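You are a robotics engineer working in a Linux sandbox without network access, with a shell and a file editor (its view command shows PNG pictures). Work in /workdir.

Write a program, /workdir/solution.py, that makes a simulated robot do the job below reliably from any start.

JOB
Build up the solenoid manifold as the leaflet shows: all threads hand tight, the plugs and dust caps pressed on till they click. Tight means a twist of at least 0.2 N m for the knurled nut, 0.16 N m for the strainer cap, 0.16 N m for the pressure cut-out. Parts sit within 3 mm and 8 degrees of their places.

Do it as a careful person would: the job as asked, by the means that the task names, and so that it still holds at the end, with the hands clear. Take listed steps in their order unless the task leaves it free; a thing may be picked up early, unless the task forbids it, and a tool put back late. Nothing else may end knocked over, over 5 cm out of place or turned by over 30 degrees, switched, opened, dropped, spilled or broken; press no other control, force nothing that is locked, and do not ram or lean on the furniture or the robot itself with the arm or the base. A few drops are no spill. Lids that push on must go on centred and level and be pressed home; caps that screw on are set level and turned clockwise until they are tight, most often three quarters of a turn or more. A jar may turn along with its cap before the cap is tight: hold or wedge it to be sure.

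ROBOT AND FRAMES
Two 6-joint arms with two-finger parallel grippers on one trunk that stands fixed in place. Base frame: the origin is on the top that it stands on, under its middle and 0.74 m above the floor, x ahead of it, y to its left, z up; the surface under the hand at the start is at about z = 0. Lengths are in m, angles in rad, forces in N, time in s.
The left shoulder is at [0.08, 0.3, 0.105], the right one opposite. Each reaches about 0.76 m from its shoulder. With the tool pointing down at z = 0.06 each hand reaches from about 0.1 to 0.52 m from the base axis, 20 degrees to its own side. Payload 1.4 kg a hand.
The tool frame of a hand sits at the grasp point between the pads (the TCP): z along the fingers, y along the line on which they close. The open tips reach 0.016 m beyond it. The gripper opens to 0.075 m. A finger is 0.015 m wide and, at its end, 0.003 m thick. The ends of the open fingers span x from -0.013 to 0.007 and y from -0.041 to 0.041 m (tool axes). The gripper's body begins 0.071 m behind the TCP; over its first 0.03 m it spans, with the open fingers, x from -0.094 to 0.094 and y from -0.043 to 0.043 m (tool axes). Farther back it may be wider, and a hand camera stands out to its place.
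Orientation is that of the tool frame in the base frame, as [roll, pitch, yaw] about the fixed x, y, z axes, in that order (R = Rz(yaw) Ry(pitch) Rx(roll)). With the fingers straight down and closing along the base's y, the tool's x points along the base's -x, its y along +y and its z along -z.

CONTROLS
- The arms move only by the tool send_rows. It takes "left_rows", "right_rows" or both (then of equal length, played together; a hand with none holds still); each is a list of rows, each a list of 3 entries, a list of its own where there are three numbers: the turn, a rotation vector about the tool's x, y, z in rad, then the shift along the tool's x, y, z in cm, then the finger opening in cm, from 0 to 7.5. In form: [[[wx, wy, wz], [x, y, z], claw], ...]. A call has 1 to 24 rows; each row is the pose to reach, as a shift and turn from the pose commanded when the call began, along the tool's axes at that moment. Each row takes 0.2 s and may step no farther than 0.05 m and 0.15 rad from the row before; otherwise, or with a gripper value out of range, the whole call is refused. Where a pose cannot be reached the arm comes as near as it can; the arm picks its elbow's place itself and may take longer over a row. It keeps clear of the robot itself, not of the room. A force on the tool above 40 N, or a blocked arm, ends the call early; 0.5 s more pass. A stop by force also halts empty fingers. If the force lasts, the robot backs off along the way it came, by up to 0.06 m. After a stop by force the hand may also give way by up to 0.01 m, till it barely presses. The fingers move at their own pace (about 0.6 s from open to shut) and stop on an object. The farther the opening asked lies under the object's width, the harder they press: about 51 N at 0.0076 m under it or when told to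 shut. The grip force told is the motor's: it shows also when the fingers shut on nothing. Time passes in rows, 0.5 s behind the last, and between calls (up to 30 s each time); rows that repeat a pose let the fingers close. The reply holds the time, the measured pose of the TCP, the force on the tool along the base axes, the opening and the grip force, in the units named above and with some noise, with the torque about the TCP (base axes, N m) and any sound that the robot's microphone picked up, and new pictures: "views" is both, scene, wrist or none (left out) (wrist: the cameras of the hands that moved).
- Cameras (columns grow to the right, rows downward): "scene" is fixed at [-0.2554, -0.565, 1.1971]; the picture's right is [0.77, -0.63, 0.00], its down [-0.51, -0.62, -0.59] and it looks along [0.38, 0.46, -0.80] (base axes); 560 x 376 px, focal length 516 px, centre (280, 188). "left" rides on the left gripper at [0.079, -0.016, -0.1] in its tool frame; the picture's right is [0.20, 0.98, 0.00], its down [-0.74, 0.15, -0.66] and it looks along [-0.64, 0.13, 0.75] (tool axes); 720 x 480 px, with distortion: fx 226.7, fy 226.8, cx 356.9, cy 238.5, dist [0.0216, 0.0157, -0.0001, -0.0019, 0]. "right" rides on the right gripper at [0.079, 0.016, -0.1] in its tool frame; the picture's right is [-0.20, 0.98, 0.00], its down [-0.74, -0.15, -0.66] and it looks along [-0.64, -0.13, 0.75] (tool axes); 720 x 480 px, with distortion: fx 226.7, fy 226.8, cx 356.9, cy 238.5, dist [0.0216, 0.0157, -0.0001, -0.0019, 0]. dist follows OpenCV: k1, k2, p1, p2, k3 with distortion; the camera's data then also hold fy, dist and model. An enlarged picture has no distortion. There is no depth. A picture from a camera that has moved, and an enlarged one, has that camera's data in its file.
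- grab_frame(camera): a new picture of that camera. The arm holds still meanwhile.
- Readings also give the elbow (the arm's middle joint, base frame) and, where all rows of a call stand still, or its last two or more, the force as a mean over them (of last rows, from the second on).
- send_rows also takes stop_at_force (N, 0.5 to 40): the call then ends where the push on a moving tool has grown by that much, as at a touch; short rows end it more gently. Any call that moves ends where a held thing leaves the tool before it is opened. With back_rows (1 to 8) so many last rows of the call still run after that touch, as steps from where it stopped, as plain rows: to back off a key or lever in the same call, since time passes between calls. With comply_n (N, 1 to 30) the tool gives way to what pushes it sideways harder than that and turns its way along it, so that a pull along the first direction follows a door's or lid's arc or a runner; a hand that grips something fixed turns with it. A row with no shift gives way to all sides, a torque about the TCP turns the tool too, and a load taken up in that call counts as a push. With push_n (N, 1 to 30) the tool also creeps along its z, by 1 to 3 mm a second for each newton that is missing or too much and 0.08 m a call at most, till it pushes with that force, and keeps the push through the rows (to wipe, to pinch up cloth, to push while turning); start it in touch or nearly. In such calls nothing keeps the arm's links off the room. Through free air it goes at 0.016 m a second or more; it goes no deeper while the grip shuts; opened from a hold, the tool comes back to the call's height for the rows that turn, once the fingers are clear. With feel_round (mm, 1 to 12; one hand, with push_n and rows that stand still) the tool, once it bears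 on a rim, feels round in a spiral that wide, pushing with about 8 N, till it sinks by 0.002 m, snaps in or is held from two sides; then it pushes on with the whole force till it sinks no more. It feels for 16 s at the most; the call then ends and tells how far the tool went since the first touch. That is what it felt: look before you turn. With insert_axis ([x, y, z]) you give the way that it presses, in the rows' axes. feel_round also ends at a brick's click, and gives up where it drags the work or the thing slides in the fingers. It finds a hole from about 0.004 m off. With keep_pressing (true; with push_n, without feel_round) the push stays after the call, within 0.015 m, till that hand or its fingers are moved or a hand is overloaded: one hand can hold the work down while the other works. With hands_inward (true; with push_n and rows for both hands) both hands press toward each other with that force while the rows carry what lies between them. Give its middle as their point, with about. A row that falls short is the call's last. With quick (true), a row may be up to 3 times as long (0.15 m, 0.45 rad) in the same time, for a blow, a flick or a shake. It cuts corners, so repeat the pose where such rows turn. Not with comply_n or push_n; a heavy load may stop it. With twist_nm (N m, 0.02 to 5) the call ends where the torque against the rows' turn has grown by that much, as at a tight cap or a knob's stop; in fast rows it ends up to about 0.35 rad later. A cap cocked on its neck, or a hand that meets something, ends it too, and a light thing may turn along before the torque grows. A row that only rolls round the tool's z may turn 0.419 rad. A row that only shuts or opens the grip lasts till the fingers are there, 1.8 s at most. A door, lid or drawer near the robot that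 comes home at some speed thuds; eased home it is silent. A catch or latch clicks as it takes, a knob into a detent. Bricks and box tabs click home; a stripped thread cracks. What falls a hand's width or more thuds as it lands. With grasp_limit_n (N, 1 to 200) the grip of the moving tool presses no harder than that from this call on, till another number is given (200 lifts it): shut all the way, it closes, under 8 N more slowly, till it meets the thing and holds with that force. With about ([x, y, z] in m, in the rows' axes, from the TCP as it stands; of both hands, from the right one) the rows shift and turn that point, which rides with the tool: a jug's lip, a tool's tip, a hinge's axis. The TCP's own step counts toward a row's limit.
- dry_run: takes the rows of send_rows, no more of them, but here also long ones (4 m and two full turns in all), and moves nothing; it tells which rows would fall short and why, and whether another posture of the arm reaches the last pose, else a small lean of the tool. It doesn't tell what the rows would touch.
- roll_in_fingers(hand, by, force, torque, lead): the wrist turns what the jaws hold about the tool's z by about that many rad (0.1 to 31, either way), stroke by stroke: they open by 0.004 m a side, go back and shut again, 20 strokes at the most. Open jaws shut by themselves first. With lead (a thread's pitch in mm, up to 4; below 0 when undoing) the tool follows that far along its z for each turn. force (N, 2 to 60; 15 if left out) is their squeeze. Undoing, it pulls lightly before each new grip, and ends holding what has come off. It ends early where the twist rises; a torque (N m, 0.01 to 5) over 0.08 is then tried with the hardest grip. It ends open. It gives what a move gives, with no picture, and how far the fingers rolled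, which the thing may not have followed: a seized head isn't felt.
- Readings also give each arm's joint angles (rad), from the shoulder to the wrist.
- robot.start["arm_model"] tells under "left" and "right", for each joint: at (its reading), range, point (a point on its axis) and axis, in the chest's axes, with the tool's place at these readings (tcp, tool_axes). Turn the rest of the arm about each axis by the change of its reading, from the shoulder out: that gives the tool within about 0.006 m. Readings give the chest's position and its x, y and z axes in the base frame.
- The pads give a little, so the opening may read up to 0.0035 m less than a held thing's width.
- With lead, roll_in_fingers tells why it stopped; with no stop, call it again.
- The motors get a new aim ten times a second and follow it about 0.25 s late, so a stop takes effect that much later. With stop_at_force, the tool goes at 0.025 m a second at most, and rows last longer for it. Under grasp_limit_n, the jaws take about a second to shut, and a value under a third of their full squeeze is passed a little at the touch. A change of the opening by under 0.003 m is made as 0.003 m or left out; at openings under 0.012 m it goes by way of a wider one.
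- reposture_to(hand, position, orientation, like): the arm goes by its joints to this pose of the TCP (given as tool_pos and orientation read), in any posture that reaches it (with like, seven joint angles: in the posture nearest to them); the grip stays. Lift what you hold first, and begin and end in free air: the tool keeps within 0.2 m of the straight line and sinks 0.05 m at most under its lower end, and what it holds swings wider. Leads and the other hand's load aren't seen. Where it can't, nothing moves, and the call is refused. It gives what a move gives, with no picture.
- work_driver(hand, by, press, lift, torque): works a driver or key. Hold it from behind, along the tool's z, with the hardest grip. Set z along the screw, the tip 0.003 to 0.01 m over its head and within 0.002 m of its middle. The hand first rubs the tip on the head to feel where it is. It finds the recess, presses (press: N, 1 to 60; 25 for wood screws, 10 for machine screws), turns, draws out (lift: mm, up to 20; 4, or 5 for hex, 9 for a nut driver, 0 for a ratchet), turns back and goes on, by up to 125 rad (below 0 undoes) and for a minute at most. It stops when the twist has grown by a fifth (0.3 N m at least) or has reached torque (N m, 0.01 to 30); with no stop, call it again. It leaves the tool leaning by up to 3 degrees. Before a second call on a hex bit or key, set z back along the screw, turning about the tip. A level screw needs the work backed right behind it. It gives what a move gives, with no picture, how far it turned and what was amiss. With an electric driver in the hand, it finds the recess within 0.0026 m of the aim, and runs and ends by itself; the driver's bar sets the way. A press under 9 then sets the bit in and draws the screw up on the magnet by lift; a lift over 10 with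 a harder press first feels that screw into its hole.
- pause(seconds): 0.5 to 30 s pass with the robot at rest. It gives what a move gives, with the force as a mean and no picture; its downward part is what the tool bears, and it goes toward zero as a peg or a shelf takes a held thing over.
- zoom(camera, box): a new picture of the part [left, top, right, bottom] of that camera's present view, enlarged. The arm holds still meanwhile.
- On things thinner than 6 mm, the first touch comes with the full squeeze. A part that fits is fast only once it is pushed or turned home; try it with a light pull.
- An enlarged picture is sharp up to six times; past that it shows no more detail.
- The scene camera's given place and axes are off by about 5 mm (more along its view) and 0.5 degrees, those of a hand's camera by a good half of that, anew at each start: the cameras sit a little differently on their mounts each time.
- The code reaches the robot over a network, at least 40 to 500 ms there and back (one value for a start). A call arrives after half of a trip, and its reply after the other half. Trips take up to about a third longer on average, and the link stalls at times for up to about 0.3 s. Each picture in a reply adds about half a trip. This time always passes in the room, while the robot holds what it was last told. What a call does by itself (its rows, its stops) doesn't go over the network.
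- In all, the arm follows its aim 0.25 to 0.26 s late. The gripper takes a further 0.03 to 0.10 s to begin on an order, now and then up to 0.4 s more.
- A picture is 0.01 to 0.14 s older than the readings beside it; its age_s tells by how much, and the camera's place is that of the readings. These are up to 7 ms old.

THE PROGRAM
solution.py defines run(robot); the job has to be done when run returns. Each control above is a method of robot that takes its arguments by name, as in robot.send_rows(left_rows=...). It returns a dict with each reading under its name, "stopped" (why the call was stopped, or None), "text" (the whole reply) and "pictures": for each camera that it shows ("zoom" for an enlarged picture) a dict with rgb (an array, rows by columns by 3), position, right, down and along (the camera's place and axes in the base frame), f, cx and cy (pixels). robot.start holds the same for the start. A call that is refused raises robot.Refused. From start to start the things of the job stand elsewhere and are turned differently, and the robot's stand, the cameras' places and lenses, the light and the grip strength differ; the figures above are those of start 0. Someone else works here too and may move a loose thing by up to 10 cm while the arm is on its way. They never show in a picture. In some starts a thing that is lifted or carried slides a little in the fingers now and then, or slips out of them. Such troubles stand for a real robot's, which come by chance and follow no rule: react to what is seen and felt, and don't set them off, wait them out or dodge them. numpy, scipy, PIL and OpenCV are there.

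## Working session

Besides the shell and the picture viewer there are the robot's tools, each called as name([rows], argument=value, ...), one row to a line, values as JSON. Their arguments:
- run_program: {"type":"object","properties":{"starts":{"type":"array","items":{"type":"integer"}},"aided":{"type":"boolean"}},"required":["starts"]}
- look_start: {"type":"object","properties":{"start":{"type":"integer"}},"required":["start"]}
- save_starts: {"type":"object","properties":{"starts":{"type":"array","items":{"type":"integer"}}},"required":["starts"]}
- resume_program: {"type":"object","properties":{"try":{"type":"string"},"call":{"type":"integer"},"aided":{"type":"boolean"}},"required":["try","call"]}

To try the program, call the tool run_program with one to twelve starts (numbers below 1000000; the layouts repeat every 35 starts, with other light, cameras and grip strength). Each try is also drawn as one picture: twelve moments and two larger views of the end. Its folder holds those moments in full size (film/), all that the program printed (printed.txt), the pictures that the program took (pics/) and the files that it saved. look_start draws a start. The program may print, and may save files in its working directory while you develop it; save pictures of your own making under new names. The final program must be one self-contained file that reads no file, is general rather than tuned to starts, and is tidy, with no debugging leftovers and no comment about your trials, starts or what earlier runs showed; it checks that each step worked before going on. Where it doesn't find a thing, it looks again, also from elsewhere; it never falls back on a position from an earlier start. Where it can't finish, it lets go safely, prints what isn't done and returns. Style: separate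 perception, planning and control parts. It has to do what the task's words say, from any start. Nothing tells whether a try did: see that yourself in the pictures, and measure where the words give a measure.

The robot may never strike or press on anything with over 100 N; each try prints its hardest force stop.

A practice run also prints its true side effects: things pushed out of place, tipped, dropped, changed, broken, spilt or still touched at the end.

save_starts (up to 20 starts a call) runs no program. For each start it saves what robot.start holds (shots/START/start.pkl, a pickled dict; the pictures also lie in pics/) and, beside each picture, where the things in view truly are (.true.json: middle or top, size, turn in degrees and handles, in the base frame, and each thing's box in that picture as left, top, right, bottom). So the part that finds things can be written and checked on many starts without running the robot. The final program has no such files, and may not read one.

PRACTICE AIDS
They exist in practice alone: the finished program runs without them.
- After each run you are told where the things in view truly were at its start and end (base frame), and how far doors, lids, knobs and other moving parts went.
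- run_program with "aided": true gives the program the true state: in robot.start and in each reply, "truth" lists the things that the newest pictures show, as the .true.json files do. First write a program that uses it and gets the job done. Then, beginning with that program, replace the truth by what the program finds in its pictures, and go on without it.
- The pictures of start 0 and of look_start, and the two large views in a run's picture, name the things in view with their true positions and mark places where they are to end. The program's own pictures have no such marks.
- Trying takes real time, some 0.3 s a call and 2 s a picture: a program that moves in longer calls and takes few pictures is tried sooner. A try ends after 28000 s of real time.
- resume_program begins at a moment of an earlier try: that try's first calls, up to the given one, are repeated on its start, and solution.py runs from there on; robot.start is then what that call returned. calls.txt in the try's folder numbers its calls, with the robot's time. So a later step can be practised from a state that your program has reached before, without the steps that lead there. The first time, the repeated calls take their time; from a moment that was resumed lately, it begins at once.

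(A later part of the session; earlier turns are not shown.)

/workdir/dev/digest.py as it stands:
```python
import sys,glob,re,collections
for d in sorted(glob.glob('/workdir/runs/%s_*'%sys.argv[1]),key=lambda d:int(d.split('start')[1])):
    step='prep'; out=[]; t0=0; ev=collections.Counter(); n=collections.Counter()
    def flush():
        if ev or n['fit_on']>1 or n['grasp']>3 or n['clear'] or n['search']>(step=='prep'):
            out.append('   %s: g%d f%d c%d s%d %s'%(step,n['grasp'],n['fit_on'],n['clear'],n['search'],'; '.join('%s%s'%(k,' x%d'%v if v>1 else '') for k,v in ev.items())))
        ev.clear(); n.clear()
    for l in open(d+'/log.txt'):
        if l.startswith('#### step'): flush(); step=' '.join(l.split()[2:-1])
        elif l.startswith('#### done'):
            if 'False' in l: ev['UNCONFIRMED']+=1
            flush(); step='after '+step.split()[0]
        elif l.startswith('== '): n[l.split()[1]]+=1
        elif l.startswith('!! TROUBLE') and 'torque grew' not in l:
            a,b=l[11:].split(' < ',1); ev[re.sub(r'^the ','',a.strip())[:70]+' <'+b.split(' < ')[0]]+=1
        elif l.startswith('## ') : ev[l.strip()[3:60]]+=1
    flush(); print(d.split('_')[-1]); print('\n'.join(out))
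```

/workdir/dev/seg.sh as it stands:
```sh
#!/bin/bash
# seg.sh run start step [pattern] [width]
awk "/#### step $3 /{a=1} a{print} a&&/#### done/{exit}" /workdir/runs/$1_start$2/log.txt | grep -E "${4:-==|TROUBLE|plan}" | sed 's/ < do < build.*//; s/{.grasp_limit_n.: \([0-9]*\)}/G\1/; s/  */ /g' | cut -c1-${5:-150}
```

run_program(starts=[211,213,214,215,218,220,221,222,223,224,227,229], aided=true)

```text
start 211: the program ran to its end; ended at 3164 s after 1452 calls; force stops 0; side effects: none; picture: runs/048_start211/film.png
truly, at the start (base frame, m): seal ring middle [0.477, 0.228, 0.004], turned -22.0 degrees; valve coil middle [0.575, 0.507, 0.02], turned -57.0 degrees; valve coil middle [0.142, 0.558, 0.02], turned 123.0 degrees; seal ring middle [0.376, 0.484, 0.004], turned -51.0 degrees; valve coil middle [0.275, 0.318, 0.02], turned 66.0 degrees; mesh strainer middle [0.305, 0.449, 0.024], turned 103.0 degrees; knurled nut middle [0.178, -0.14, 0.008], turned -155.0 degrees; coil plug middle [0.316, -0.234, 0.013], turned -144.0 degrees; knurled nut middle [0.503, -0.203, 0.008], turned 48.0 degrees; coil plug middle [0.142, -0.005, 0.013], turned -18.0 degrees; knurled nut middle [0.376, -0.401, 0.008], turned -133.0 degrees; coil plug middle [0.314, -0.302, 0.013], turned -42.0 degrees; strainer cap middle [0.423, 0.404, 0.014], turned -5.0 degrees; pressure cut-out middle [0.235, 0.019, 0.013], turned -163.0 degrees; dust cap middle [0.4, -0.187, 0.008], turned 125.0 degrees; plug holder middle [0.261, -0.215, 0.011], turned -99.0 degrees
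truly, at the end (base frame, m): seal ring middle [0.337, 0.097, 0.052], turned -36.0 degrees; valve coil middle [0.332, 0.171, 0.076], turned -99.0 degrees; valve coil middle [0.321, 0.1, 0.076], turned -100.0 degrees; seal ring middle [0.325, 0.026, 0.052], turned -106.0 degrees; valve coil middle [0.309, 0.028, 0.076], turned -100.0 degrees; mesh strainer middle [0.36, 0.243, 0.076], turned -42.0 degrees; knurled nut middle [0.348, 0.168, 0.104], turned -89.0 degrees; coil plug middle [0.292, 0.105, 0.086], turned -99.0 degrees; knurled nut middle [0.337, 0.097, 0.104], turned -27.0 degrees; coil plug middle [0.304, 0.175, 0.086], turned -99.0 degrees; knurled nut middle [0.326, 0.026, 0.104], turned 13.0 degrees; coil plug middle [0.28, 0.033, 0.086], turned -99.0 degrees; strainer cap middle [0.361, 0.243, 0.092], turned 16.0 degrees; pressure cut-out middle [0.313, -0.049, 0.088], turned -130.0 degrees; dust cap middle [0.375, -0.059, 0.064], turned 61.0 degrees; plug holder middle [0.261, -0.215, 0.011], turned -99.0 degrees
end 3164s cpu 480

start 213: the program ran to its end; ended at 2048 s after 1032 calls; force stops 1, the hardest at 40 N; side effects: none; picture: runs/048_start213/film.png
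truly, at the start (base frame, m): seal ring middle [0.274, 0.461, 0.004], turned -28.0 degrees; valve coil middle [0.202, 0.47, 0.02], turned 125.0 degrees; seal ring middle [0.315, 0.598, 0.004], turned -174.0 degrees; valve coil middle [0.393, 0.547, 0.02], turned -90.0 degrees; seal ring middle [0.575, 0.459, 0.004], turned -145.0 degrees; valve coil middle [0.356, 0.686, 0.02], turned -19.0 degrees; mesh strainer middle [0.121, 0.547, 0.024], turned 9.0 degrees; knurled nut middle [0.345, -0.172, 0.008], turned 38.0 degrees; coil plug middle [0.367, -0.096, 0.013], turned -11.0 degrees; knurled nut middle [0.194, 0.192, 0.008], turned 52.0 degrees; coil plug middle [0.227, 0.123, 0.013], turned 161.0 degrees; knurled nut middle [0.287, -0.289, 0.008], turned -98.0 degrees; coil plug middle [0.154, -0.197, 0.013], turned 166.0 degrees; strainer cap middle [0.203, 0.263, 0.014], turned -29.0 degrees; pressure cut-out middle [0.215, -0.055, 0.013], turned -76.0 degrees; dust cap middle [0.055, -0.087, 0.008], turned 156.0 degrees
truly, at the end (base frame, m): seal ring middle [0.348, 0.286, 0.052], turned -62.0 degrees; valve coil middle [0.332, 0.287, 0.076], turned -96.0 degrees; seal ring middle [0.336, 0.142, 0.052], turned 136.0 degrees; valve coil middle [0.325, 0.215, 0.076], turned -95.0 degrees; valve coil middle [0.319, 0.143, 0.076], turned -95.0 degrees; knurled nut middle [0.342, 0.214, 0.104], turned -175.0 degrees; coil plug middle [0.296, 0.218, 0.086], turned -95.0 degrees; knurled nut middle [0.348, 0.286, 0.104], turned -179.0 degrees; coil plug middle [0.303, 0.29, 0.086], turned -96.0 degrees; knurled nut middle [0.336, 0.142, 0.104], turned 54.0 degrees; coil plug middle [0.29, 0.146, 0.086], turned -95.0 degrees; strainer cap middle [0.355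, 0.361, 0.092], turned -18.0 degrees; pressure cut-out middle [0.329, 0.066, 0.088], turned 48.0 degrees; dust cap middle [0.416, 0.356, 0.064], turned -178.0 degrees; dust cap middle [0.391, 0.061, 0.064], turned -72.0 degrees
end 2048s cpu 237

start 214: the program ran to its end; ended at 2280 s after 1108 calls; force stops 0; side effects: none; picture: runs/048_start214/film.png
truly, at the start (base frame, m): seal ring middle [0.491, 0.527, 0.004], turned 35.0 degrees; valve coil middle [0.263, 0.741, 0.02], turned -72.0 degrees; seal ring middle [0.207, 0.478, 0.004], turned -25.0 degrees; valve coil middle [0.431, 0.687, 0.02], turned 119.0 degrees; seal ring middle [0.42, 0.591, 0.004], turned 10.0 degrees; valve coil middle [0.072, 0.478, 0.02], turned -85.0 degrees; mesh strainer middle [0.26, 0.37, 0.024], turned 167.0 degrees; knurled nut middle [0.447, 0.018, 0.008], turned 71.0 degrees; coil plug middle [0.177, 0.312, 0.013], turned -143.0 degrees; knurled nut middle [0.243, 0.279, 0.008], turned 163.0 degrees; coil plug middle [0.479, -0.024, 0.013], turned 126.0 degrees; knurled nut middle [0.567, -0.104, 0.008], turned -160.0 degrees; coil plug middle [0.166, -0.052, 0.013], turned 106.0 degrees; strainer cap middle [0.196, 0.388, 0.014], turned 44.0 degrees; pressure cut-out middle [0.375, -0.083, 0.013], turned -10.0 degrees; dust cap middle [0.265, 0.203, 0.008], turned -118.0 degrees
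truly, at the end (base frame, m): valve coil middle [0.342, 0.318, 0.076], turned -98.0 degrees; seal ring middle [0.358, 0.315, 0.052], turned -78.0 degrees; valve coil middle [0.332, 0.247, 0.076], turned -98.0 degrees; seal ring middle [0.338, 0.173, 0.052], turned -147.0 degrees; valve coil middle [0.323, 0.175, 0.076], turned -98.0 degrees; mesh strainer middle [0.369, 0.391, 0.076], turned 56.0 degrees; knurled nut middle [0.349, 0.244, 0.104], turned -86.0 degrees; coil plug middle [0.314, 0.322, 0.086], turned -99.0 degrees; knurled nut middle [0.358, 0.316, 0.104], turned 141.0 degrees; coil plug middle [0.304, 0.251, 0.086], turned -98.0 degrees; knurled nut middle [0.339, 0.173, 0.104], turned -54.0 degrees; coil plug middle [0.294, 0.179, 0.086], turned -98.0 degrees; strainer cap middle [0.369, 0.391, 0.092], turned 119.0 degrees; pressure cut-out middle [0.328, 0.098, 0.088], turned 143.0 degrees; dust cap middle [0.43, 0.382, 0.064], turned 55.0 degrees; dust cap middle [0.39, 0.089, 0.064], turned -156.0 degrees
end 2280s cpu 253

start 215: the program ran to its end; ended at 2593 s after 1221 calls; force stops 0; side effects: none; picture: runs/048_start215/film.png
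truly, at the start (base frame, m): seal ring middle [0.501, 0.482, 0.004], turned 78.0 degrees; valve coil middle [0.263, 0.527, 0.02], turned 118.0 degrees; seal ring middle [0.336, 0.503, 0.004], turned 175.0 degrees; valve coil middle [0.398, 0.629, 0.02], turned 5.0 degrees; seal ring middle [0.318, 0.597, 0.004], turned 1.0 degrees; valve coil middle [0.321, 0.688, 0.02], turned -8.0 degrees; mesh strainer middle [0.104, 0.594, 0.024], turned -123.0 degrees; knurled nut middle [0.37, -0.024, 0.008], turned -16.0 degrees; coil plug middle [0.201, 0.201, 0.013], turned -109.0 degrees; knurled nut middle [0.083, -0.064, 0.008], turned 171.0 degrees; coil plug middle [0.413, -0.136, 0.013], turned 31.0 degrees; knurled nut middle [0.251, -0.214, 0.008], turned -148.0 degrees; coil plug middle [0.339, -0.149, 0.013], turned 9.0 degrees; strainer cap middle [0.412, 0.516, 0.014], turned -177.0 degrees; pressure cut-out middle [0.278, 0.232, 0.013], turned -112.0 degrees; dust cap middle [0.224, 0.035, 0.008], turned 175.0 degrees
truly, at the end (base frame, m): seal ring middle [0.341, 0.263, 0.052], turned 1.0 degrees; valve coil middle [0.334, 0.337, 0.076], turned -97.0 degrees; seal ring middle [0.35, 0.335, 0.052], turned 124.0 degrees; valve coil middle [0.325, 0.265, 0.076], turned -97.0 degrees; seal ring middle [0.332, 0.192, 0.052], turned -53.0 degrees; valve coil middle [0.316, 0.194, 0.076], turned -97.0 degrees; mesh strainer middle [0.36, 0.41, 0.076], turned 159.0 degrees; knurled nut middle [0.35, 0.335, 0.104], turned 127.0 degrees; coil plug middle [0.305, 0.34, 0.086], turned -98.0 degrees; knurled nut middle [0.341, 0.263, 0.104], turned -108.0 degrees; coil plug middle [0.296, 0.269, 0.086], turned -97.0 degrees; knurled nut middle [0.332, 0.192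, 0.104], turned 26.0 degrees; coil plug middle [0.287, 0.198, 0.086], turned -97.0 degrees; strainer cap middle [0.36, 0.41, 0.092], turned -132.0 degrees; pressure cut-out middle [0.322, 0.117, 0.088], turned 134.0 degrees; dust cap middle [0.421, 0.402, 0.064], turned 130.0 degrees
end 2593s cpu 298

start 218: the program ran to its end; ended at 2341 s after 1148 calls; force stops 1, the hardest at 40 N; side effects: none; picture: runs/048_start218/film.png
truly, at the start (base frame, m): seal ring middle [0.313, 0.324, 0.004], turned 5.0 degrees; valve coil middle [0.236, 0.032, 0.02], turned 149.0 degrees; seal ring middle [0.126, 0.159, 0.004], turned -172.0 degrees; valve coil middle [0.399, 0.198, 0.02], turned -169.0 degrees; seal ring middle [0.205, 0.103, 0.004], turned 122.0 degrees; valve coil middle [0.307, 0.184, 0.02], turned 72.0 degrees; mesh strainer middle [0.577, 0.206, 0.024], turned 163.0 degrees; knurled nut middle [0.239, -0.07, 0.008], turned -127.0 degrees; coil plug middle [0.402, -0.261, 0.021], turned 62.0 degrees; coil plug middle [0.454, -0.505, 0.013], turned 135.0 degrees; knurled nut middle [0.591, -0.374, 0.008], turned 80.0 degrees; coil plug middle [0.278, -0.296, 0.013], turned 51.0 degrees; strainer cap middle [0.435, 0.286, 0.014], turned -136.0 degrees; pressure cut-out middle [0.237, -0.218, 0.013], turned 106.0 degrees; dust cap middle [0.448, -0.279, 0.008], turned -12.0 degrees; dust cap middle [0.266, -0.35, 0.008], turned 179.0 degrees
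truly, at the end (base frame, m): seal ring middle [0.343, -0.13, 0.052], turned -24.0 degrees; valve coil middle [0.32, 0.013, 0.076], turned -87.0 degrees; valve coil middle [0.323, -0.059, 0.076], turned -87.0 degrees; valve coil middle [0.327, -0.13, 0.076], turned -87.0 degrees; knurled nut middle [0.336, 0.014, 0.104], turned 9.0 degrees; coil plug middle [0.291, 0.012, 0.086], turned -87.0 degrees; knurled nut middle [0.343, -0.13, 0.104], turned 154.0 degrees; coil plug middle [0.298, -0.132, 0.086], turned -87.0 degrees; knurled nut middle [0.34, -0.058, 0.104], turned -136.0 degrees; coil plug middle [0.294, -0.06, 0.086], turned -87.0 degrees; strainer cap middle [0.333, 0.09, 0.092], turned -126.0 degrees; pressure cut-out middle [0.347, -0.206, 0.088], turned 4.0 degrees; dust cap middle [0.394, 0.093, 0.064], turned 8.0 degrees; dust cap middle [0.409, -0.203, 0.064], turned -132.0 degrees; plug holder middle [0.359, -0.375, 0.011], turned -89.0 degrees
end 2341s cpu 276

start 220: the program ran to its end; ended at 2647 s after 1372 calls; force stops 0; side effects: none; picture: runs/048_start220/film.png
truly, at the start (base frame, m): seal ring middle [0.397, 0.295, 0.004], turned -165.0 degrees; valve coil middle [0.485, 0.367, 0.02], turned -4.0 degrees; seal ring middle [0.314, 0.254, 0.004], turned -101.0 degrees; valve coil middle [0.223, 0.258, 0.02], turned -29.0 degrees; seal ring middle [0.503, 0.246, 0.004], turned -137.0 degrees; valve coil middle [0.223, 0.381, 0.02], turned 77.0 degrees; mesh strainer middle [0.156, 0.008, 0.024], turned -102.0 degrees; knurled nut middle [0.481, -0.414, 0.008], turned 118.0 degrees; coil plug middle [0.33, -0.431, 0.013], turned -44.0 degrees; knurled nut middle [0.234, -0.212, 0.008], turned -8.0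 degrees; coil plug middle [0.301, -0.194, 0.013], turned 149.0 degrees; knurled nut middle [0.164, -0.206, 0.008], turned -127.0 degrees; coil plug middle [0.26, -0.418, 0.013], turned 77.0 degrees; strainer cap middle [0.236, -0.016, 0.014], turned 106.0 degrees; pressure cut-out middle [0.233, -0.12, 0.013], turned 51.0 degrees; dust cap middle [0.56, -0.36, 0.008], turned -173.0 degrees
truly, at the end (base frame, m): seal ring middle [0.367, -0.164, 0.052], turned 62.0 degrees; valve coil middle [0.327, -0.025, 0.076], turned -82.0 degrees; seal ring middle [0.343, -0.022, 0.052], turned -87.0 degrees; valve coil middle [0.338, -0.095, 0.076], turned -81.0 degrees; seal ring middle [0.355, -0.093, 0.052], turned -127.0 degrees; valve coil middle [0.35, -0.167, 0.076], turned -81.0 degrees; knurled nut middle [0.366, -0.164, 0.104], turned -124.0 degrees; coil plug middle [0.321, -0.172, 0.086], turned -81.0 degrees; knurled nut middle [0.343, -0.022, 0.104], turned 31.0 degrees; coil plug middle [0.298, -0.029, 0.086], turned -82.0 degrees; knurled nut middle [0.355, -0.093, 0.104], turned 2.0 degrees; coil plug middle [0.31, -0.1, 0.087], turned -81.0 degrees; strainer cap middle [0.331, 0.053, 0.092], turned -177.0 degrees; pressure cut-out middle [0.379, -0.239, 0.088], turned 100.0 degrees; dust cap middle [0.392, 0.063, 0.064], turned -67.0 degrees; dust cap middle [0.44, -0.229, 0.064], turned -144.0 degrees
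end 2647s cpu 321

start 221: the program ran to its end; ended at 2325 s after 1151 calls; force stops 0; side effects: none; picture: runs/048_start221/film.png
truly, at the start (base frame, m): seal ring middle [0.293, 0.129, 0.004], turned -33.0 degrees; valve coil middle [0.307, 0.32, 0.02], turned 58.0 degrees; seal ring middle [0.543, 0.54, 0.004], turned -162.0 degrees; valve coil middle [0.334, 0.675, 0.02], turned -95.0 degrees; seal ring middle [0.549, 0.388, 0.004], turned -58.0 degrees; valve coil middle [0.331, 0.481, 0.02], turned -164.0 degrees; mesh strainer middle [0.638, 0.517, 0.024], turned -7.0 degrees; knurled nut middle [0.366, -0.231, 0.008], turned -115.0 degrees; coil plug middle [0.459, 0.04, 0.013], turned 52.0 degrees; knurled nut middle [0.26, 0.053, 0.008], turned 136.0 degrees; coil plug middle [0.283, 0.062, 0.013], turned -155.0 degrees; knurled nut middle [0.226, 0.132, 0.008], turned -158.0 degrees; coil plug middle [0.415, -0.11, 0.013], turned -92.0 degrees; strainer cap middle [0.46, 0.699, 0.014], turned -171.0 degrees; pressure cut-out middle [0.491, 0.226, 0.013], turned -65.0 degrees; dust cap middle [0.213, -0.139, 0.008], turned 60.0 degrees
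truly, at the end (base frame, m): seal ring middle [0.385, 0.288, 0.052], turned 63.0 degrees; valve coil middle [0.369, 0.291, 0.076], turned -99.0 degrees; seal ring middle [0.364, 0.146, 0.052], turned 151.0 degrees; valve coil middle [0.358, 0.219, 0.076], turned -99.0 degrees; seal ring middle [0.375, 0.217, 0.052], turned 35.0 degrees; valve coil middle [0.348, 0.148, 0.076], turned -99.0 degrees; knurled nut middle [0.365, 0.145, 0.104], turned 20.0 degrees; coil plug middle [0.33, 0.224, 0.086], turned -98.0 degrees; knurled nut middle [0.375, 0.217, 0.104], turned -29.0 degrees; coil plug middle [0.341, 0.295, 0.086], turned -99.0 degrees; knurled nut middle [0.385, 0.288, 0.104], turned -56.0 degrees; coil plug middle [0.32, 0.153, 0.086], turned -99.0 degrees; strainer cap middle [0.397, 0.363, 0.092], turned -156.0 degrees; pressure cut-out middle [0.353, 0.07, 0.088], turned -53.0 degrees; dust cap middle [0.458, 0.354, 0.064], turned -53.0 degrees; dust cap middle [0.415, 0.061, 0.064], turned 101.0 degrees
end 2325s cpu 289

start 222: the program ran to its end; ended at 2313 s after 1231 calls; force stops 0; side effects: none; picture: runs/048_start222/film.png
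truly, at the start (base frame, m): valve coil middle [0.33, 0.618, 0.02], turned 86.0 degrees; seal ring middle [0.436, 0.681, 0.004], turned 26.0 degrees; valve coil middle [0.558, 0.521, 0.02], turned 139.0 degrees; seal ring middle [0.537, 0.631, 0.004], turned -39.0 degrees; valve coil middle [0.134, 0.488, 0.02], turned -29.0 degrees; mesh strainer middle [0.495, 0.735, 0.024], turned -66.0 degrees; knurled nut middle [0.336, 0.312, 0.008], turned -129.0 degrees; coil plug middle [0.193, 0.258, 0.013], turned -40.0 degrees; knurled nut middle [0.43, -0.047, 0.008], turned 168.0 degrees; coil plug middle [0.464, 0.064, 0.013], turned -1.0 degrees; knurled nut middle [0.49, -0.115, 0.008], turned 3.0 degrees; coil plug middle [0.174, 0.024, 0.013], turned 58.0 degrees; strainer cap middle [0.239, 0.44, 0.014], turned 108.0 degrees; pressure cut-out middle [0.158, -0.155, 0.013], turned -78.0 degrees; dust cap middle [0.251, 0.17, 0.008], turned 140.0 degrees; dust cap middle [0.217, -0.068, 0.008], turned 36.0 degrees
truly, at the end (base frame, m): valve coil middle [0.394, 0.342, 0.076], turned -102.0 degrees; seal ring middle [0.396, 0.268, 0.052], turned -12.0 degrees; valve coil middle [0.38, 0.272, 0.076], turned -102.0 degrees; seal ring middle [0.41, 0.339, 0.052], turned -80.0 degrees; valve coil middle [0.366, 0.2, 0.076], turned -101.0 degrees; knurled nut middle [0.41, 0.339, 0.104], turned -87.0 degrees; coil plug middle [0.366, 0.348, 0.086], turned -102.0 degrees; knurled nut middle [0.396, 0.268, 0.104], turned -79.0 degrees; coil plug middle [0.351, 0.277, 0.086], turned -101.0 degrees; knurled nut middle [0.382, 0.198, 0.104], turned 117.0 degrees; coil plug middle [0.337, 0.206, 0.086], turned -102.0 degrees; strainer cap middle [0.425, 0.413,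 0.092], turned 134.0 degrees; pressure cut-out middle [0.367, 0.123, 0.088], turned -26.0 degrees; dust cap middle [0.486, 0.401, 0.064], turned 85.0 degrees; dust cap middle [0.428, 0.111, 0.064], turned 175.0 degrees
end 2312s cpu 296

start 223: the program ran to its end; ended at 2383 s after 1158 calls; force stops 0; side effects: none; picture: runs/048_start223/film.png
truly, at the start (base frame, m): seal ring middle [0.23, 0.124, 0.004], turned -86.0 degrees; valve coil middle [0.508, 0.222, 0.02], turned 151.0 degrees; seal ring middle [0.328, 0.371, 0.004], turned -149.0 degrees; valve coil middle [0.507, 0.617, 0.02], turned 132.0 degrees; seal ring middle [0.253, 0.574, 0.004], turned 44.0 degrees; valve coil middle [0.475, 0.504, 0.02], turned 42.0 degrees; mesh strainer middle [0.528, 0.69, 0.024], turned -124.0 degrees; knurled nut middle [0.041, -0.092, 0.008], turned -47.0 degrees; coil plug middle [0.399, 0.331, 0.016], turned 168.0 degrees; knurled nut middle [0.126, 0.003, 0.008], turned -49.0 degrees; coil plug middle [0.3, 0.184, 0.014], turned 143.0 degrees; knurled nut middle [0.281, -0.047, 0.008], turned -33.0 degrees; coil plug middle [0.132, -0.112, 0.013], turned -121.0 degrees; strainer cap middle [0.348, 0.463, 0.014], turned -61.0 degrees; pressure cut-out middle [0.316, 0.022, 0.013], turned -40.0 degrees; dust cap middle [0.352, -0.055, 0.008], turned -15.0 degrees
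truly, at the end (base frame, m): valve coil middle [0.421, 0.313, 0.076], turned -122.0 degrees; seal ring middle [0.435, 0.304, 0.052], turned -50.0 degrees; valve coil middle [0.382, 0.251, 0.076], turned -123.0 degrees; valve coil middle [0.344, 0.19, 0.076], turned -122.0 degrees; mesh strainer middle [0.475, 0.368, 0.076], turned 173.0 degrees; knurled nut middle [0.358, 0.182, 0.104], turned 92.0 degrees; coil plug middle [0.396, 0.328, 0.086], turned -123.0 degrees; knurled nut middle [0.396, 0.243, 0.104], turned 30.0 degrees; coil plug middle [0.358, 0.267, 0.086], turned -123.0 degrees; knurled nut middle [0.435, 0.304, 0.104], turned 113.0 degrees; coil plug middle [0.319, 0.205, 0.086], turned -122.0 degrees; strainer cap middle [0.475, 0.368, 0.092], turned -33.0 degrees; pressure cut-out middle [0.317, 0.117, 0.088], turned 103.0 degrees; dust cap middle [0.527, 0.335, 0.064], turned 178.0 degrees; dust cap middle [0.37, 0.084, 0.064], turned 19.0 degrees; flux tub middle [0.488, -0.559, 0.03], turned 50.0 degrees
end 2382s cpu 292

start 224: the program ran to its end; ended at 2281 s after 1165 calls; force stops 0; side effects: none; picture: runs/048_start224/film.png
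truly, at the start (base frame, m): seal ring middle [0.347, 0.421, 0.004], turned -25.0 degrees; valve coil middle [0.351, 0.242, 0.02], turned 66.0 degrees; seal ring middle [0.244, 0.282, 0.004], turned -94.0 degrees; valve coil middle [0.187, 0.361, 0.02], turned -53.0 degrees; seal ring middle [0.023, 0.143, 0.004], turned 168.0 degrees; valve coil middle [0.475, 0.269, 0.02], turned -52.0 degrees; mesh strainer middle [0.421, 0.407, 0.024], turned 46.0 degrees; knurled nut middle [0.069, -0.092, 0.008], turned 129.0 degrees; coil plug middle [0.451, -0.004, 0.013], turned 13.0 degrees; knurled nut middle [0.24, -0.081, 0.008], turned -77.0 degrees; coil plug middle [0.174, -0.314, 0.013], turned -16.0 degrees; coil plug middle [0.213, -0.407, 0.013], turned -4.0 degrees; strainer cap middle [0.233, 0.083, 0.014], turned 46.0 degrees; pressure cut-out middle [0.458, -0.093, 0.013], turned -131.0 degrees; dust cap middle [0.304, -0.55, 0.008], turned -52.0 degrees; dust cap middle [0.355, -0.418, 0.008], turned 132.0 degrees
truly, at the end (base frame, m): seal ring middle [0.318, -0.108, 0.052], turned -85.0 degrees; valve coil middle [0.302, 0.036, 0.076], turned -91.0 degrees; valve coil middle [0.302, -0.108, 0.076], turned -90.0 degrees; mesh strainer middle [0.32, 0.112, 0.076], turned -137.0 degrees; knurled nut middle [0.318, -0.108, 0.104], turned -117.0 degrees; coil plug middle [0.274, 0.037, 0.086], turned -91.0 degrees; knurled nut middle [0.319, 0.036, 0.104], turned 126.0 degrees; coil plug middle [0.273, -0.107, 0.086], turned -90.0 degrees; strainer cap middle [0.32, 0.112, 0.092], turned 128.0 degrees; pressure cut-out middle [0.318, -0.184, 0.088], turned -143.0 degrees; dust cap middle [0.382, 0.112, 0.064], turned 66.0 degrees; dust cap middle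 [0.38, -0.184, 0.064], turned 178.0 degrees; plug holder middle [0.292, -0.356, 0.011], turned -90.0 degrees
end 2281s cpu 289

start 227: the program ran to its end; ended at 2236 s after 1154 calls; force stops 0; side effects: none; picture: runs/048_start227/film.png
truly, at the start (base frame, m): seal ring middle [0.203, -0.013, 0.004], turned 33.0 degrees; valve coil middle [0.131, -0.032, 0.02], turned 92.0 degrees; seal ring middle [0.448, 0.304, 0.004], turned 178.0 degrees; valve coil middle [0.099, 0.122, 0.02], turned -32.0 degrees; seal ring middle [0.294, 0.149, 0.004], turned 3.0 degrees; valve coil middle [0.301, 0.218, 0.02], turned 81.0 degrees; mesh strainer middle [0.146, 0.046, 0.024], turned -35.0 degrees; knurled nut middle [0.204, -0.416, 0.008], turned -116.0 degrees; coil plug middle [0.54, -0.469, 0.013], turned -8.0 degrees; knurled nut middle [0.47, -0.359, 0.008], turned 69.0 degrees; coil plug middle [0.23, -0.173, 0.013], turned -71.0 degrees; knurled nut middle [0.434, -0.457, 0.008], turned -45.0 degrees; coil plug middle [0.297, -0.498, 0.013], turned -168.0 degrees; strainer cap middle [0.218, 0.069, 0.014], turned -82.0 degrees; pressure cut-out middle [0.406, -0.34, 0.013], turned -40.0 degrees; dust cap middle [0.527, -0.317, 0.008], turned 66.0 degrees
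truly, at the end (base frame, m): valve coil middle [0.308, -0.039, 0.076], turned -83.0 degrees; seal ring middle [0.343, -0.18, 0.052], turned 53.0 degrees; valve coil middle [0.318, -0.11, 0.076], turned -83.0 degrees; seal ring middle [0.334, -0.108, 0.052], turned -35.0 degrees; valve coil middle [0.327, -0.182, 0.076], turned -83.0 degrees; knurled nut middle [0.334, -0.108, 0.104], turned 65.0 degrees; coil plug middle [0.298, -0.185, 0.086], turned -83.0 degrees; knurled nut middle [0.325, -0.037, 0.104], turned -141.0 degrees; coil plug middle [0.28, -0.043, 0.086], turned -82.0 degrees; knurled nut middle [0.343, -0.18, 0.104], turned 77.0 degrees; coil plug middle [0.289, -0.114, 0.086], turned -83.0 degrees; strainer cap middle [0.315, 0.038, 0.092], turned -23.0 degrees; pressure cut-out middle [0.353, -0.255, 0.088], turned -53.0 degrees; dust cap middle [0.376, 0.046, 0.064], turned 103.0 degrees; dust cap middle [0.414, -0.247, 0.064], turned -115.0 degrees; plug holder middle [0.35, -0.429, 0.011], turned -83.0 degrees
end 2236s cpu 255

start 229: the program ran to its end; ended at 3133 s after 1443 calls; force stops 0; side effects: none; picture: runs/048_start229/film.png
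truly, at the start (base frame, m): seal ring middle [0.223, 0.695, 0.004], turned -18.0 degrees; valve coil middle [0.441, 0.475, 0.02], turned -117.0 degrees; seal ring middle [0.286, 0.299, 0.004], turned 141.0 degrees; valve coil middle [0.277, 0.445, 0.02], turned -163.0 degrees; seal ring middle [0.533, 0.604, 0.004], turned 106.0 degrees; valve coil middle [0.487, 0.758, 0.02], turned 63.0 degrees; mesh strainer middle [0.251, 0.545, 0.024], turned 123.0 degrees; knurled nut middle [0.354, -0.083, 0.008], turned -66.0 degrees; coil plug middle [0.424, -0.128, 0.013], turned 75.0 degrees; knurled nut middle [0.486, -0.04, 0.008], turned 163.0 degrees; coil plug middle [0.208, 0.02, 0.013], turned 29.0 degrees; knurled nut middle [0.08, -0.027, 0.008], turned 118.0 degrees; coil plug middle [0.29, -0.223, 0.013], turned -103.0 degrees; strainer cap middle [0.145, 0.504, 0.014], turned 134.0 degrees; pressure cut-out middle [0.172, -0.053, 0.013], turned 70.0 degrees; dust cap middle [0.43, 0.048, 0.008], turned -37.0 degrees
truly, at the end (base frame, m): valve coil middle [0.346, 0.322, 0.076], turned -101.0 degrees; seal ring middle [0.362, 0.319, 0.052], turned 30.0 degrees; valve coil middle [0.332, 0.251, 0.076], turned -101.0 degrees; seal ring middle [0.348, 0.248, 0.052], turned 68.0 degrees; valve coil middle [0.276, 0.496, 0.019], turned -11.0 degrees; mesh strainer middle [0.376, 0.393, 0.076], turned 144.0 degrees; coil plug middle [0.424, -0.128, 0.013], turned 75.0 degrees; knurled nut middle [0.486, -0.04, 0.008], turned 163.0 degrees; knurled nut middle [0.08, -0.027, 0.008], turned 118.0 degrees; coil plug middle [0.29, -0.223, 0.013], turned -103.0 degrees; dust cap middle [0.437, 0.381, 0.064], turned 87.0 degrees
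Gave up: something lies where the red coil was to go.
Not done: part 11, the red coil.
Not done: part 12, the knurled nut.
Not done: part 13, the knurled nut.
Not done: part 14, the knurled nut.
Not done: part 15, the coil plug.
Not done: part 16, the coil plug.
Not done: part 17, the coil plug.
end 3133s cpu 848
```

```bash
cd /workdir; python3 dev/digest.py 048 | grep -vE "s0 $" | cut -c1-330; dev/seg.sh 048 229 11 "==|TROUBLE|plan|cand" 150 | head -60
```

```text
start211
   3 blue dust cap: g4 f1 c0 s0 arm fell short <send x2
   9 blue coil: g2 f3 c4 s0 something lies where the blue coil was to go <set_down x23; blue coil has shifted between the fingers <fit_on x2
   13 knurled nut: g5 f1 c1 s2 stopped in row 6 (left hand): the held thing left the tool; the comman <send x2
   after 17: g0 f0 c0 s0 end 3164s cpu 480
start213
   17 coil plug: g2 f1 c0 s0 stopped in row 3 (left hand): the force on the tool passed its limit a <send
   after 17: g0 f0 c0 s0 end 2048s cpu 237
start214
   14 knurled nut: g3 f1 c1 s0 no hand can get at the knurled nut and bring it to its place <next_hold
   after 17: g0 f0 c0 s0 end 2280s cpu 253
start215
   5 pressure cut-out: g4 f2 c0 s1 
   6 seal ring: g2 f2 c0 s0 seal ring catches on its seat <lower
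   7 seal ring: g3 f2 c1 s1 stopped in row 10 (left hand): the held thing left the tool; the comma <send; a pose is out of reach <joints_for
   after 17: g0 f0 c0 s0 end 2593s cpu 298
start218
   17 coil plug: g3 f1 c0 s0 stopped in row 4 (right hand): the force on the tool passed its limit  <send
   after 17: g0 f0 c0 s0 end 2341s cpu 276
start220
   5 pressure cut-out: g6 f1 c1 s0 arm fell short <send x2
   6 seal ring: g1 f1 c0 s0 seal ring catches on its seat <lower
   8 seal ring: g3 f2 c0 s0 seal ring catches on its seat <lower
   after 17: g0 f0 c0 s0 end 2647s cpu 321
start221
   10 green coil: g1 f1 c0 s1 green coil is not where it was <inspect
   after 17: g0 f0 c0 s0 end 2325s cpu 289
start222
   after 17: g0 f0 c0 s0 end 2312s cpu 296
start223
   after 17: g0 f0 c0 s0 end 2382s cpu 292
start224
   7 seal ring: g2 f3 c1 s0 a pose is out of reach <joints_for x2
   8 seal ring: g2 f1 c0 s1 stopped in row 7 (left hand): the held thing left the tool; the comman <send
   16 coil plug: g3 f2 c0 s0 coil plug catches on its seat <lower
   after 17: g0 f0 c0 s0 end 2281s cpu 289
start227
   6 seal ring: g1 f1 c0 s1 seal ring is not where it was <inspect
   15 coil plug: g5 f1 c0 s1 stopped in row 6 (right hand): the held thing left the tool; the comma <send
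   after 17: g0 f0 c0 s0 end 2236s cpu 255
start229
   11 red coil: g3 f1 c15 s0 fingers do not get down beside the red coil <grasp; red coil is not to be seen in the hand <carry; something lies where the red coil was to go <set_down x116; red coil catches on its seat <lower; Gave up: something lies where the red coil was to go.; Not done: part 11, the red coil.; Not done: part 1
 plan red coil cpu 3.1 l(0.467 0.760) t-45 o9 c1.9 | l(0.382 0.560) t-45 o9 c1.1 | l(0.388 0.563) t0 o9 c0.4 | l(0.333 0.178) t0 o4 c1.0
== inspect red coil [484.8 759.3 20. ] 1004s
 cand 551 [485. 759.] red coil up [0. 0. 1.] m1789 q0.78 cpu 1.2
 plan red coil cpu 2.9 l(0.482 0.760) t-45 o9 c1.9 | l(0.382 0.560) t-45 o9 c1.1 | l(0.388 0.563) t0 o9 c0.4 | l(0.333 0.178) t0 o4 c1.1
== grasp red coil [500.2 758.5 20.1] 1013s
!! TROUBLE the fingers do not get down beside the red coil < grasp < bring
 plan red coil cpu 2.8 l(0.482 0.760) t-45 o9 c1.3 | l(0.382 0.560) t-45 o9 c1.1 | l(0.388 0.563) t0 o9 c0.4 | l(0.333 0.178) t0 o4 c1.1
== inspect red coil [500.2 758.5 20.1] 1036s
 cand 564 [500. 759.] red coil up [0. 0. 1.] m1443 q0.73 cpu 0.9
 plan red coil cpu 3.1 l(0.462 0.760) t-44 o9 c1.9 | l(0.382 0.560) t-45 o9 c1.1 | l(0.388 0.563) t0 o9 c0.4 | l(0.333 0.178) t0 o4 c1.1
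== grasp red coil [479.8 759.5 20.1] 1044s
 plan red coil cpu 2.9 l(0.381 0.560) t-45 o9 c0.8 | l(0.388 0.563) t0 o9 c0.4 | l(0.333 0.178) t0 o4 c1.1
== carry red coil [476.2 755. 52. ] 1070s
== set_down red coil [391. 545.6 57.6] 1076s
 plan red coil cpu 0.0 l(0.388 0.563) t0 o9 c1.2 | l(0.333 0.178) t0 o4 c1.1
== inspect red coil [395.9 549.1 20. ] 1087s
 cand 587 [396. 549.] red coil up [0. 0. 1.] m1742 q0.70 cpu 1.2
 plan red coil cpu 0.0 l(0.389 0.566) t0 o9 c0.5 | l(0.334 0.178) t0 o4 c1.1
== grasp red coil [397. 552.3 20.1] 1091s
 plan red coil cpu 0.0 l(0.333 0.178) t0 o4 c1.1
== carry red coil [394.8 549.6 54.4] 1110s
!! TROUBLE the red coil is not to be seen in the hand < carry < bring
== clear red coil [322.6 202.8 135.5] 1116s
 plan red coil cpu 2.8 l(0.215 0.199) t0 o9 c0.5
== carry red coil [322.6 202.8 135.6] 1121s
== set_down red coil [204.5 202.6 64.7] 1127s
!! TROUBLE something lies where the red coil was to go < set_down < bring < clear < empty_hands
 plan red coil cpu 2.9 l(0.215 0.199) t0 o9 c0.4
== carry red coil [207.4 207.8 76.3] 1139s
== set_down red coil [205.3 206.9 66.5] 1144s
!! TROUBLE something lies where the red coil was to go < set_down < bring < clear < empty_hands
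 plan red coil cpu 2.8 l(0.207 0.197) t0 o9 c0.3
== carry red coil [205.2 213.4 73.4] 1156s
== set_down red coil [205.6 209.6 65.6] 1161s
!! TROUBLE something lies where the red coil was to go < set_down < bring < clear < empty_hands
 plan red coil cpu 2.8 l(0.207 0.197) t0 o9 c0.2
== carry red coil [205.1 215. 76. ] 1173s
== set_down red coil [206.2 211.2 65.3] 1178s
!! TROUBLE something lies where the red coil was to go < set_down < bring < clear < empty_hands
 plan red coil cpu 2.8 l(0.173 0.115) t0 o9 c0.2
== carry red coil [204.6 216.1 75.7] 1190s
== set_down red coil [163.4 129.7 64.7] 1195s
!! TROUBLE something lies where the red coil was to go < set_down < bring < clear < empty_hands
 plan red coil cpu 2.6 l(0.173 0.115) t0 o9 c0.2
== carry red coil [164.9 130.6 73.9] 1207s
== set_down red coil [164.2 127.9 64.6] 1211s
!! TROUBLE something lies where the red coil was to go < set_down < bring < clear < empty_hands
 plan red coil cpu 0.0 l(0.333 0.178) t0 o4 c1.0
== carry red coil [166.4 129.9 74.4] 1223s
== fit_on red coil [317.1 180. 133.2] 1226s
!! TROUBLE the red coil catches on its seat < lower < bring_down < fit_on
 plan red coil cpu 2.9 l(0.215 0.115) t0 o9 c0.3 | l(0.215 0.115) t0 o9 c0.7 | l(0.334 0.178) t0 o4 c1.7
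== carry red coil [317.6 181.4 135.6] 1290s
== set_down red coil [206.6 127.1 65.2] 1296s
!! TROUBLE something lies where the red coil was to go < set_down < bring
== clear red coil [207.9 130.2 73.7] 1308s
 plan red coil cpu 2.7 l(0.194 0.136) t0 o9 c0.2
== carry red coil [207.9 130.4 74.1] 1308s
== set_down red coil [186. 148.8 63.7] 1313s
!! TROUBLE something lies where the red coil was to go < set_down < bring < clear < empty_hands
```

```bash
cd /workdir && awk '/== inspect red coil \[395.9/{b=1} b{print}' runs/048_start229/log.txt | grep -vE "arrive" | sed 's/  */ /g; s/{.grasp_limit_n.: \([0-9]*\)}/G\1/; s/ T \[.*\]//' | cut -c1-110 | head -62; cat dev/ov.py; dev/seg.sh 048 211 9 "==|TROUBLE|cand|fit .* blue coil|zoom" 110 | head -50
```

```text
== inspect red coil [395.9 549.1 20. ] 1087s
[586 1091s] send l 18 G50 gap 74.7 g 0.1 F [-1.2, -2.7, -1.0] 
[587] zoom left
 cand 587 [396. 549.] red coil up [0. 0. 1.] m1742 q0.70 cpu 1.2
 fit left red coil q0.70 n991 s0.1 | -0.0 0.0 0.1 0.2 -0.3 -0.0
 plan red coil cpu 0.0 l(0.389 0.566) t0 o9 c0.5 | l(0.334 0.178) t0 o4 c1.1
== grasp red coil [397. 552.3 20.1] 1091s
[588 1094s] send l 4 G50 gap 55.8 g 0.1 F [4.8, 3.4, 1.3] 
[589] zoom left
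 fit left red coil q0.72 n1165 s1.2 | 0.3 -0.7 0.3 0.1 -0.1 -0.1
[590 1096s] send l 4 gap 55.8 g 0.0 F [1.0, 0.7, 0.2] 
 miss 0.5 1.0 2.8 0.3 -0.5 0.2
[591 1098s] send l 3 gap 55.8 g 0.0 F [-1.1, -0.9, -0.7] 
 miss 0.5 -0.3 1.7 0.1 -0.3 -0.1
[592] zoom left
 fit left red coil q0.72 n1167 s3.4 | 0.5 -0.4 -0.1 0.2 0.0 -0.1
[593 1100s] send l 3 gap 55.8 g 0.1 F [-1.4, -2.4, -0.4] 
 miss -1.3 -0.2 -0.6 -0.0 0.5 -0.1
[594 1102s] send l 7 gap 55.8 g 0.0 F [-0.7, -0.1, 1.3] 
 miss 0.3 1.3 1.9 0.1 -0.2 -0.1
[595 1103s] send l 3 gap 55.8 g 0.0 F [0.8, 0.4, 0.5] 
 miss -0.1 -0.4 -0.4 -0.1 0.1 -0.1
[596 1104s] send l 3 gap 55.8 g 0.1 F [-0.9, 0.3, 0.6] 
 miss 0.3 0.2 0.1 0.1 -0.0 -0.1
[597 1106s] send l 1 G30 gap 37.7 g 30.0 F [-0.8, 1.7, 1.7] 
[598 1109s] send l 6 gap 37.5 g 28.4 F [-2.2, -0.7, -1.9] 
 miss -1.9 -1.2 -10.7 -0.6 1.0 0.0
[599 1110s] send l 1 G30 gap 37.5 g 28.5 F [-1.4, -1.6, -2.7] 
 plan red coil cpu 0.0 l(0.333 0.178) t0 o4 c1.1
== carry red coil [394.8 549.6 54.4] 1110s
[600 1116s] send l 24 gap 37.5 g 28.8 F [-0.3, 5.1, -1.2] 
[601] zoom left
 fit left manifold q0.63 n800 s2.9 | 0.9 -4.0 -0.7 -0.6 -0.1 -0.3
[602] zoom left
 fit left manifold q0.58 n753 s0.7 | -0.2 -0.2 0.2 0.0 0.0 -0.0
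 fit left red coil q0.11 n1095 s0.9 | -0.2 0.1 -0.2 -0.0 -0.7 0.5
 fit left red coil q0.27 n1036 s8.4 | 0.6 0.3 -5.7 -3.9 -19.8 -2.0
!! TROUBLE the red coil is not to be seen in the hand < carry < bring < do < build < run < <module> < _run_cod
== clear red coil [322.6 202.8 135.5] 1116s
[603 1121s] send l 1 G30 gap 37.5 g 28.7 F [-0.2, 3.8, -1.4] 
 plan red coil cpu 2.8 l(0.215 0.199) t0 o9 c0.5
== carry red coil [322.6 202.8 135.6] 1121s
[604 1127s] send l 10 gap 37.5 g 29.1 F [2.1, -0.7, -0.6] 
[605] zoom left
 fit left red coil q0.18 n1129 s1.2 | -1.7 3.1 0.1 -1.3 -1.2 0.2
 fit left red coil q0.26 n1030 s7.6 | -0.8 1.3 -7.8 -10.7 -6.4 0.0
== set_down red coil [204.5 202.6 64.7] 1127s
[606 1133s] send l 9 gap 37.5 g 29.0 F [-1.2, -2.1, 21.0] 
 miss -1.9 -8.9 21.6 -2.5 -0.5 -0.2
[607 1135s] send l 6 gap 37.5 g 28.7 F [-4.2, -3.6, 26.4] 
 miss -3.8 -6.5 16.9 -2.0 0.2 -0.1
[608 1136s] send l 3 gap 37.5 g 28.5 F [-4.1, -3.8, 25.1] 
 miss -3.6 -6.3 16.9 -2.2 0.3 -0.1
[609 1138s] send l 8 gap 37.5 g 28.6 F [-1.0, 0.8, -3.4] 
 miss 3.8 1.2 -11.4 1.0 0.5 -0.2
!! TROUBLE something lies where the red coil was to go < set_down < bring < clear < empty_hands < do < build <
[610 1139s] send l 1 G30 gap 37.5 g 28.9 F [-0.5, -0.2, -2.5] 
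 plan red coil cpu 2.9 l(0.215 0.199) t0 o9 c0.4
== carry red coil [207.4 207.8 76.3] 1139s
[611 1144s] send l 3 gap 37.5 g 28.6 F [1.0, -0.5, -1.2] 
[612] zoom left
 fit left red coil q0.18 n1136 s3.6 | -2.5 5.0 -1.3 -0.5 -1.1 -0.6
# ov.py RUN COLS start:call[,call] ... : overlays of the believed things on pictures (after the last fit in that picture)
import sys
exec(open('/workdir/dev/mk.py').read())
ims=[]; runs={}
for a in sys.argv[3:]:
    s,ns=a.split(':'); R=runs.get(s) or Run('/workdir/runs/%s_start%s'%(sys.argv[1],s)); runs[s]=R
    for n in map(int,ns.split(',')):
        im=R.rgb(n).copy(); last={}
        for f in R.fits:
            if f['call']==n: last[f['shape']]=f
        for k,f in enumerate(last.values()):
            w,v=view_from(R,f); b=Body(SHAPES[f['shape']],f['frame'])
            others=[o for o in w.bodies() if o.shape is not b.shape]
            for p in Outline(v,b,others).pixels: cv2.circle(im,(int(round(p[0])),int(round(p[1]))),1,(0,255,255) if f['shape']=='manifold' else (255,0,255),-1)
        cv2.putText(im,'%s:%d'%(s,n),(5,30),0,1,(0,255,255),2); ims.append(im)
cols=int(sys.argv[2]); mont(ims,'/workdir/pics/a.png',cols,min(720,1500//cols))
== inspect blue coil [569.3 505.5 20. ] 1063s
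[537] zoom left
 cand 537 [569. 506.] blue coil up [0. 0. 1.] m1363 q0.82 cpu 0.7
 fit left blue coil q0.81 n875 s1.4 | -0.0 -0.0 -2.1 -0.0 0.3 0.0
== grasp blue coil [570.5 508.7 20. ] 1071s
[539] zoom left
 fit left blue coil q0.80 n1096 s5.2 | 0.2 -0.9 -1.3 -0.0 0.1 0.0
[542] zoom left
 fit left blue coil q0.79 n1118 s4.1 | 0.5 -0.3 -0.3 0.1 0.2 0.2
== carry blue coil [564.2 506.1 52.2] 1094s
[552] zoom left
 fit left blue coil q0.67 n859 s1.1 | -0.6 0.0 0.9 -0.1 0.2 0.1
== set_down blue coil [453.3 401.4 60. ] 1100s
!! TROUBLE something lies where the blue coil was to go < set_down < bring
== carry blue coil [449.5 401.4 55. ] 1110s
[559] zoom left
 fit left blue coil q0.11 n844 s0.7 | 0.2 -0.1 0.2 -0.2 -0.8 -0.1
 fit left blue coil q0.21 n1031 s4.8 | 3.5 0.0 -4.7 -0.2 -16.8 0.7
== set_down blue coil [454.7 380.3 56.9] 1115s
!! TROUBLE something lies where the blue coil was to go < set_down < bring
== clear blue coil [451.7 380.9 56.9] 1126s
== carry blue coil [452. 380.9 57.9] 1127s
[566] zoom left
 fit left blue coil q0.16 n838 s0.2 | -0.5 0.1 -1.6 0.1 1.4 0.1
 fit left blue coil q0.22 n1031 s4.9 | 2.8 0.1 -5.3 -0.0 -15.6 0.6
== set_down blue coil [453.5 379.9 58. ] 1131s
!! TROUBLE something lies where the blue coil was to go < set_down < bring < clear < empty_hands
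== carry blue coil [452.7 381.1 56. ] 1144s
[573] zoom left
 fit left blue coil q0.15 n837 s6.3 | -0.3 -0.2 -10.0 -1.5 2.4 0.2
 fit left blue coil q0.18 n600 s2.3 | -2.6 -1.5 -1.8 -7.2 12.5 0.2
== set_down blue coil [454. 379.8 61.9] 1149s
!! TROUBLE something lies where the blue coil was to go < set_down < bring < clear < empty_hands
== carry blue coil [453.2 379. 56.4] 1162s
[580] zoom left
 fit left blue coil q0.13 n852 s5.1 | -0.4 -0.1 -9.1 -0.4 0.7 0.2
 fit left blue coil q0.80 n810 s49.8 | -9.3 -5.2 -26.6 -2.2 3.4 -0.2
== set_down blue coil [452.1 399.5 58. ] 1166s
!! TROUBLE something lies where the blue coil was to go < set_down < bring < clear < empty_hands
== carry blue coil [452. 398.3 55.5] 1179s
[587] zoom left
 fit left blue coil q0.13 n836 s6.3 | 0.0 0.1 -10.0 -1.3 2.1 0.2
 fit left blue coil q0.18 n580 s3.8 | -1.7 -0.9 -4.0 -8.2 14.1 0.3
== set_down blue coil [451.8 398.8 55.5] 1183s
!! TROUBLE something lies where the blue coil was to go < set_down < bring < clear < empty_hands
== carry blue coil [452.7 399.7 55. ] 1195s
[594] zoom left
 fit left blue coil q0.13 n809 s2.7 | 6.0 -0.1 -2.3 -0.3 -1.3 0.4
 fit left blue coil q0.26 n813 s1.6 | -5.4 -0.0 -2.1 0.1 4.5 -0.1
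== set_down blue coil [454.1 399.5 60.4] 1200s
```

```bash
cd /workdir && python3 dev/ov.py 048 3 229:592,602,605 211:552,559,580; awk '/== carry blue coil \[564.2/{b=1} b{print}' runs/048_start211/log.txt | grep -vE "arrive" | sed 's/  */ /g; s/{.grasp_limit_n.: \([0-9]*\)}/G\1/' | cut -c1-130 | head -20; grep -B3 "== carry blue coil \[564.2" runs/048_start211/log.txt | cut -c1-170
```

```text
== carry blue coil [564.2 506.1 52.2] 1094s
[551 1100s] send l 11 gap 37.8 g 26.4 F [1.3, 0.7, -0.3] T [-0.02, 0.06, 0.06] 
[552] zoom left
 fit left blue coil q0.67 n859 s1.1 | -0.6 0.0 0.9 -0.1 0.2 0.1
== set_down blue coil [453.3 401.4 60. ] 1100s
[553 1103s] send l 9 gap 37.4 g 30.4 F [-0.3, -0.9, 5.7] T [-0.18, 0.28, -0.04] 
 miss 9.1 2.1 20.2 0.6 -3.0 0.4
[554 1105s] send l 8 gap 37.4 g 30.5 F [-4.3, -0.6, 9.7] T [-0.26, 0.08, -0.01] 
 miss 11.6 2.0 19.2 0.6 -3.9 -0.3
[555 1107s] send l 5 gap 37.4 g 30.2 F [-4.7, 0.5, 8.6] T [-0.26, 0.06, -0.09] 
 miss 11.4 2.1 18.9 0.6 -3.9 -0.2
[556 1109s] send l 8 gap 37.4 g 31.2 F [0.8, 0.9, -2.8] T [-0.01, -0.05, 0.03] 
 miss -21.3 -2.4 -35.2 -0.5 6.5 0.2
!! TROUBLE something lies where the blue coil was to go < set_down < bring < do < build < run < <module> < _run_code < _run_module
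[557 1110s] send l 1 G30 gap 37.4 g 30.5 F [-0.5, -0.5, -2.6] T [-0.01, -0.05, -0.02] 
 plan blue coil cpu 2.8 l(0.469 0.381) t-37 o9 c0.6 | l(0.474 0.381) t-7 o9 c0.3 | l(0.345 0.168) t-7 o4 c1.3
== carry blue coil [449.5 401.4 55. ] 1110s
[558 1115s] send l 4 gap 37.4 g 30.2 F [1.9, 1.3, -1.3] T [0.0, -0.05, -0.06] 
[559] zoom left
 fit left blue coil q0.11 n844 s0.7 | 0.2 -0.1 0.2 -0.2 -0.8 -0.1
    miss -6.6 -2.4 -13.2 -0.7 2.0 -0.0
[550 1094s] send l 1 {'grasp_limit_n': 30} gap 37.8 g 26.1 F [-1.1, -0.5, -3.4] T [0.02, -0.03, 0.01]  
  plan blue coil cpu 2.7 l(0.469 0.402) t-37 o9 c0.7 | l(0.474 0.402) t-7 o9 c0.2 | l(0.345 0.168) t-7 o4 c1.3
== carry blue coil [564.2 506.1  52.2] 1094s
```

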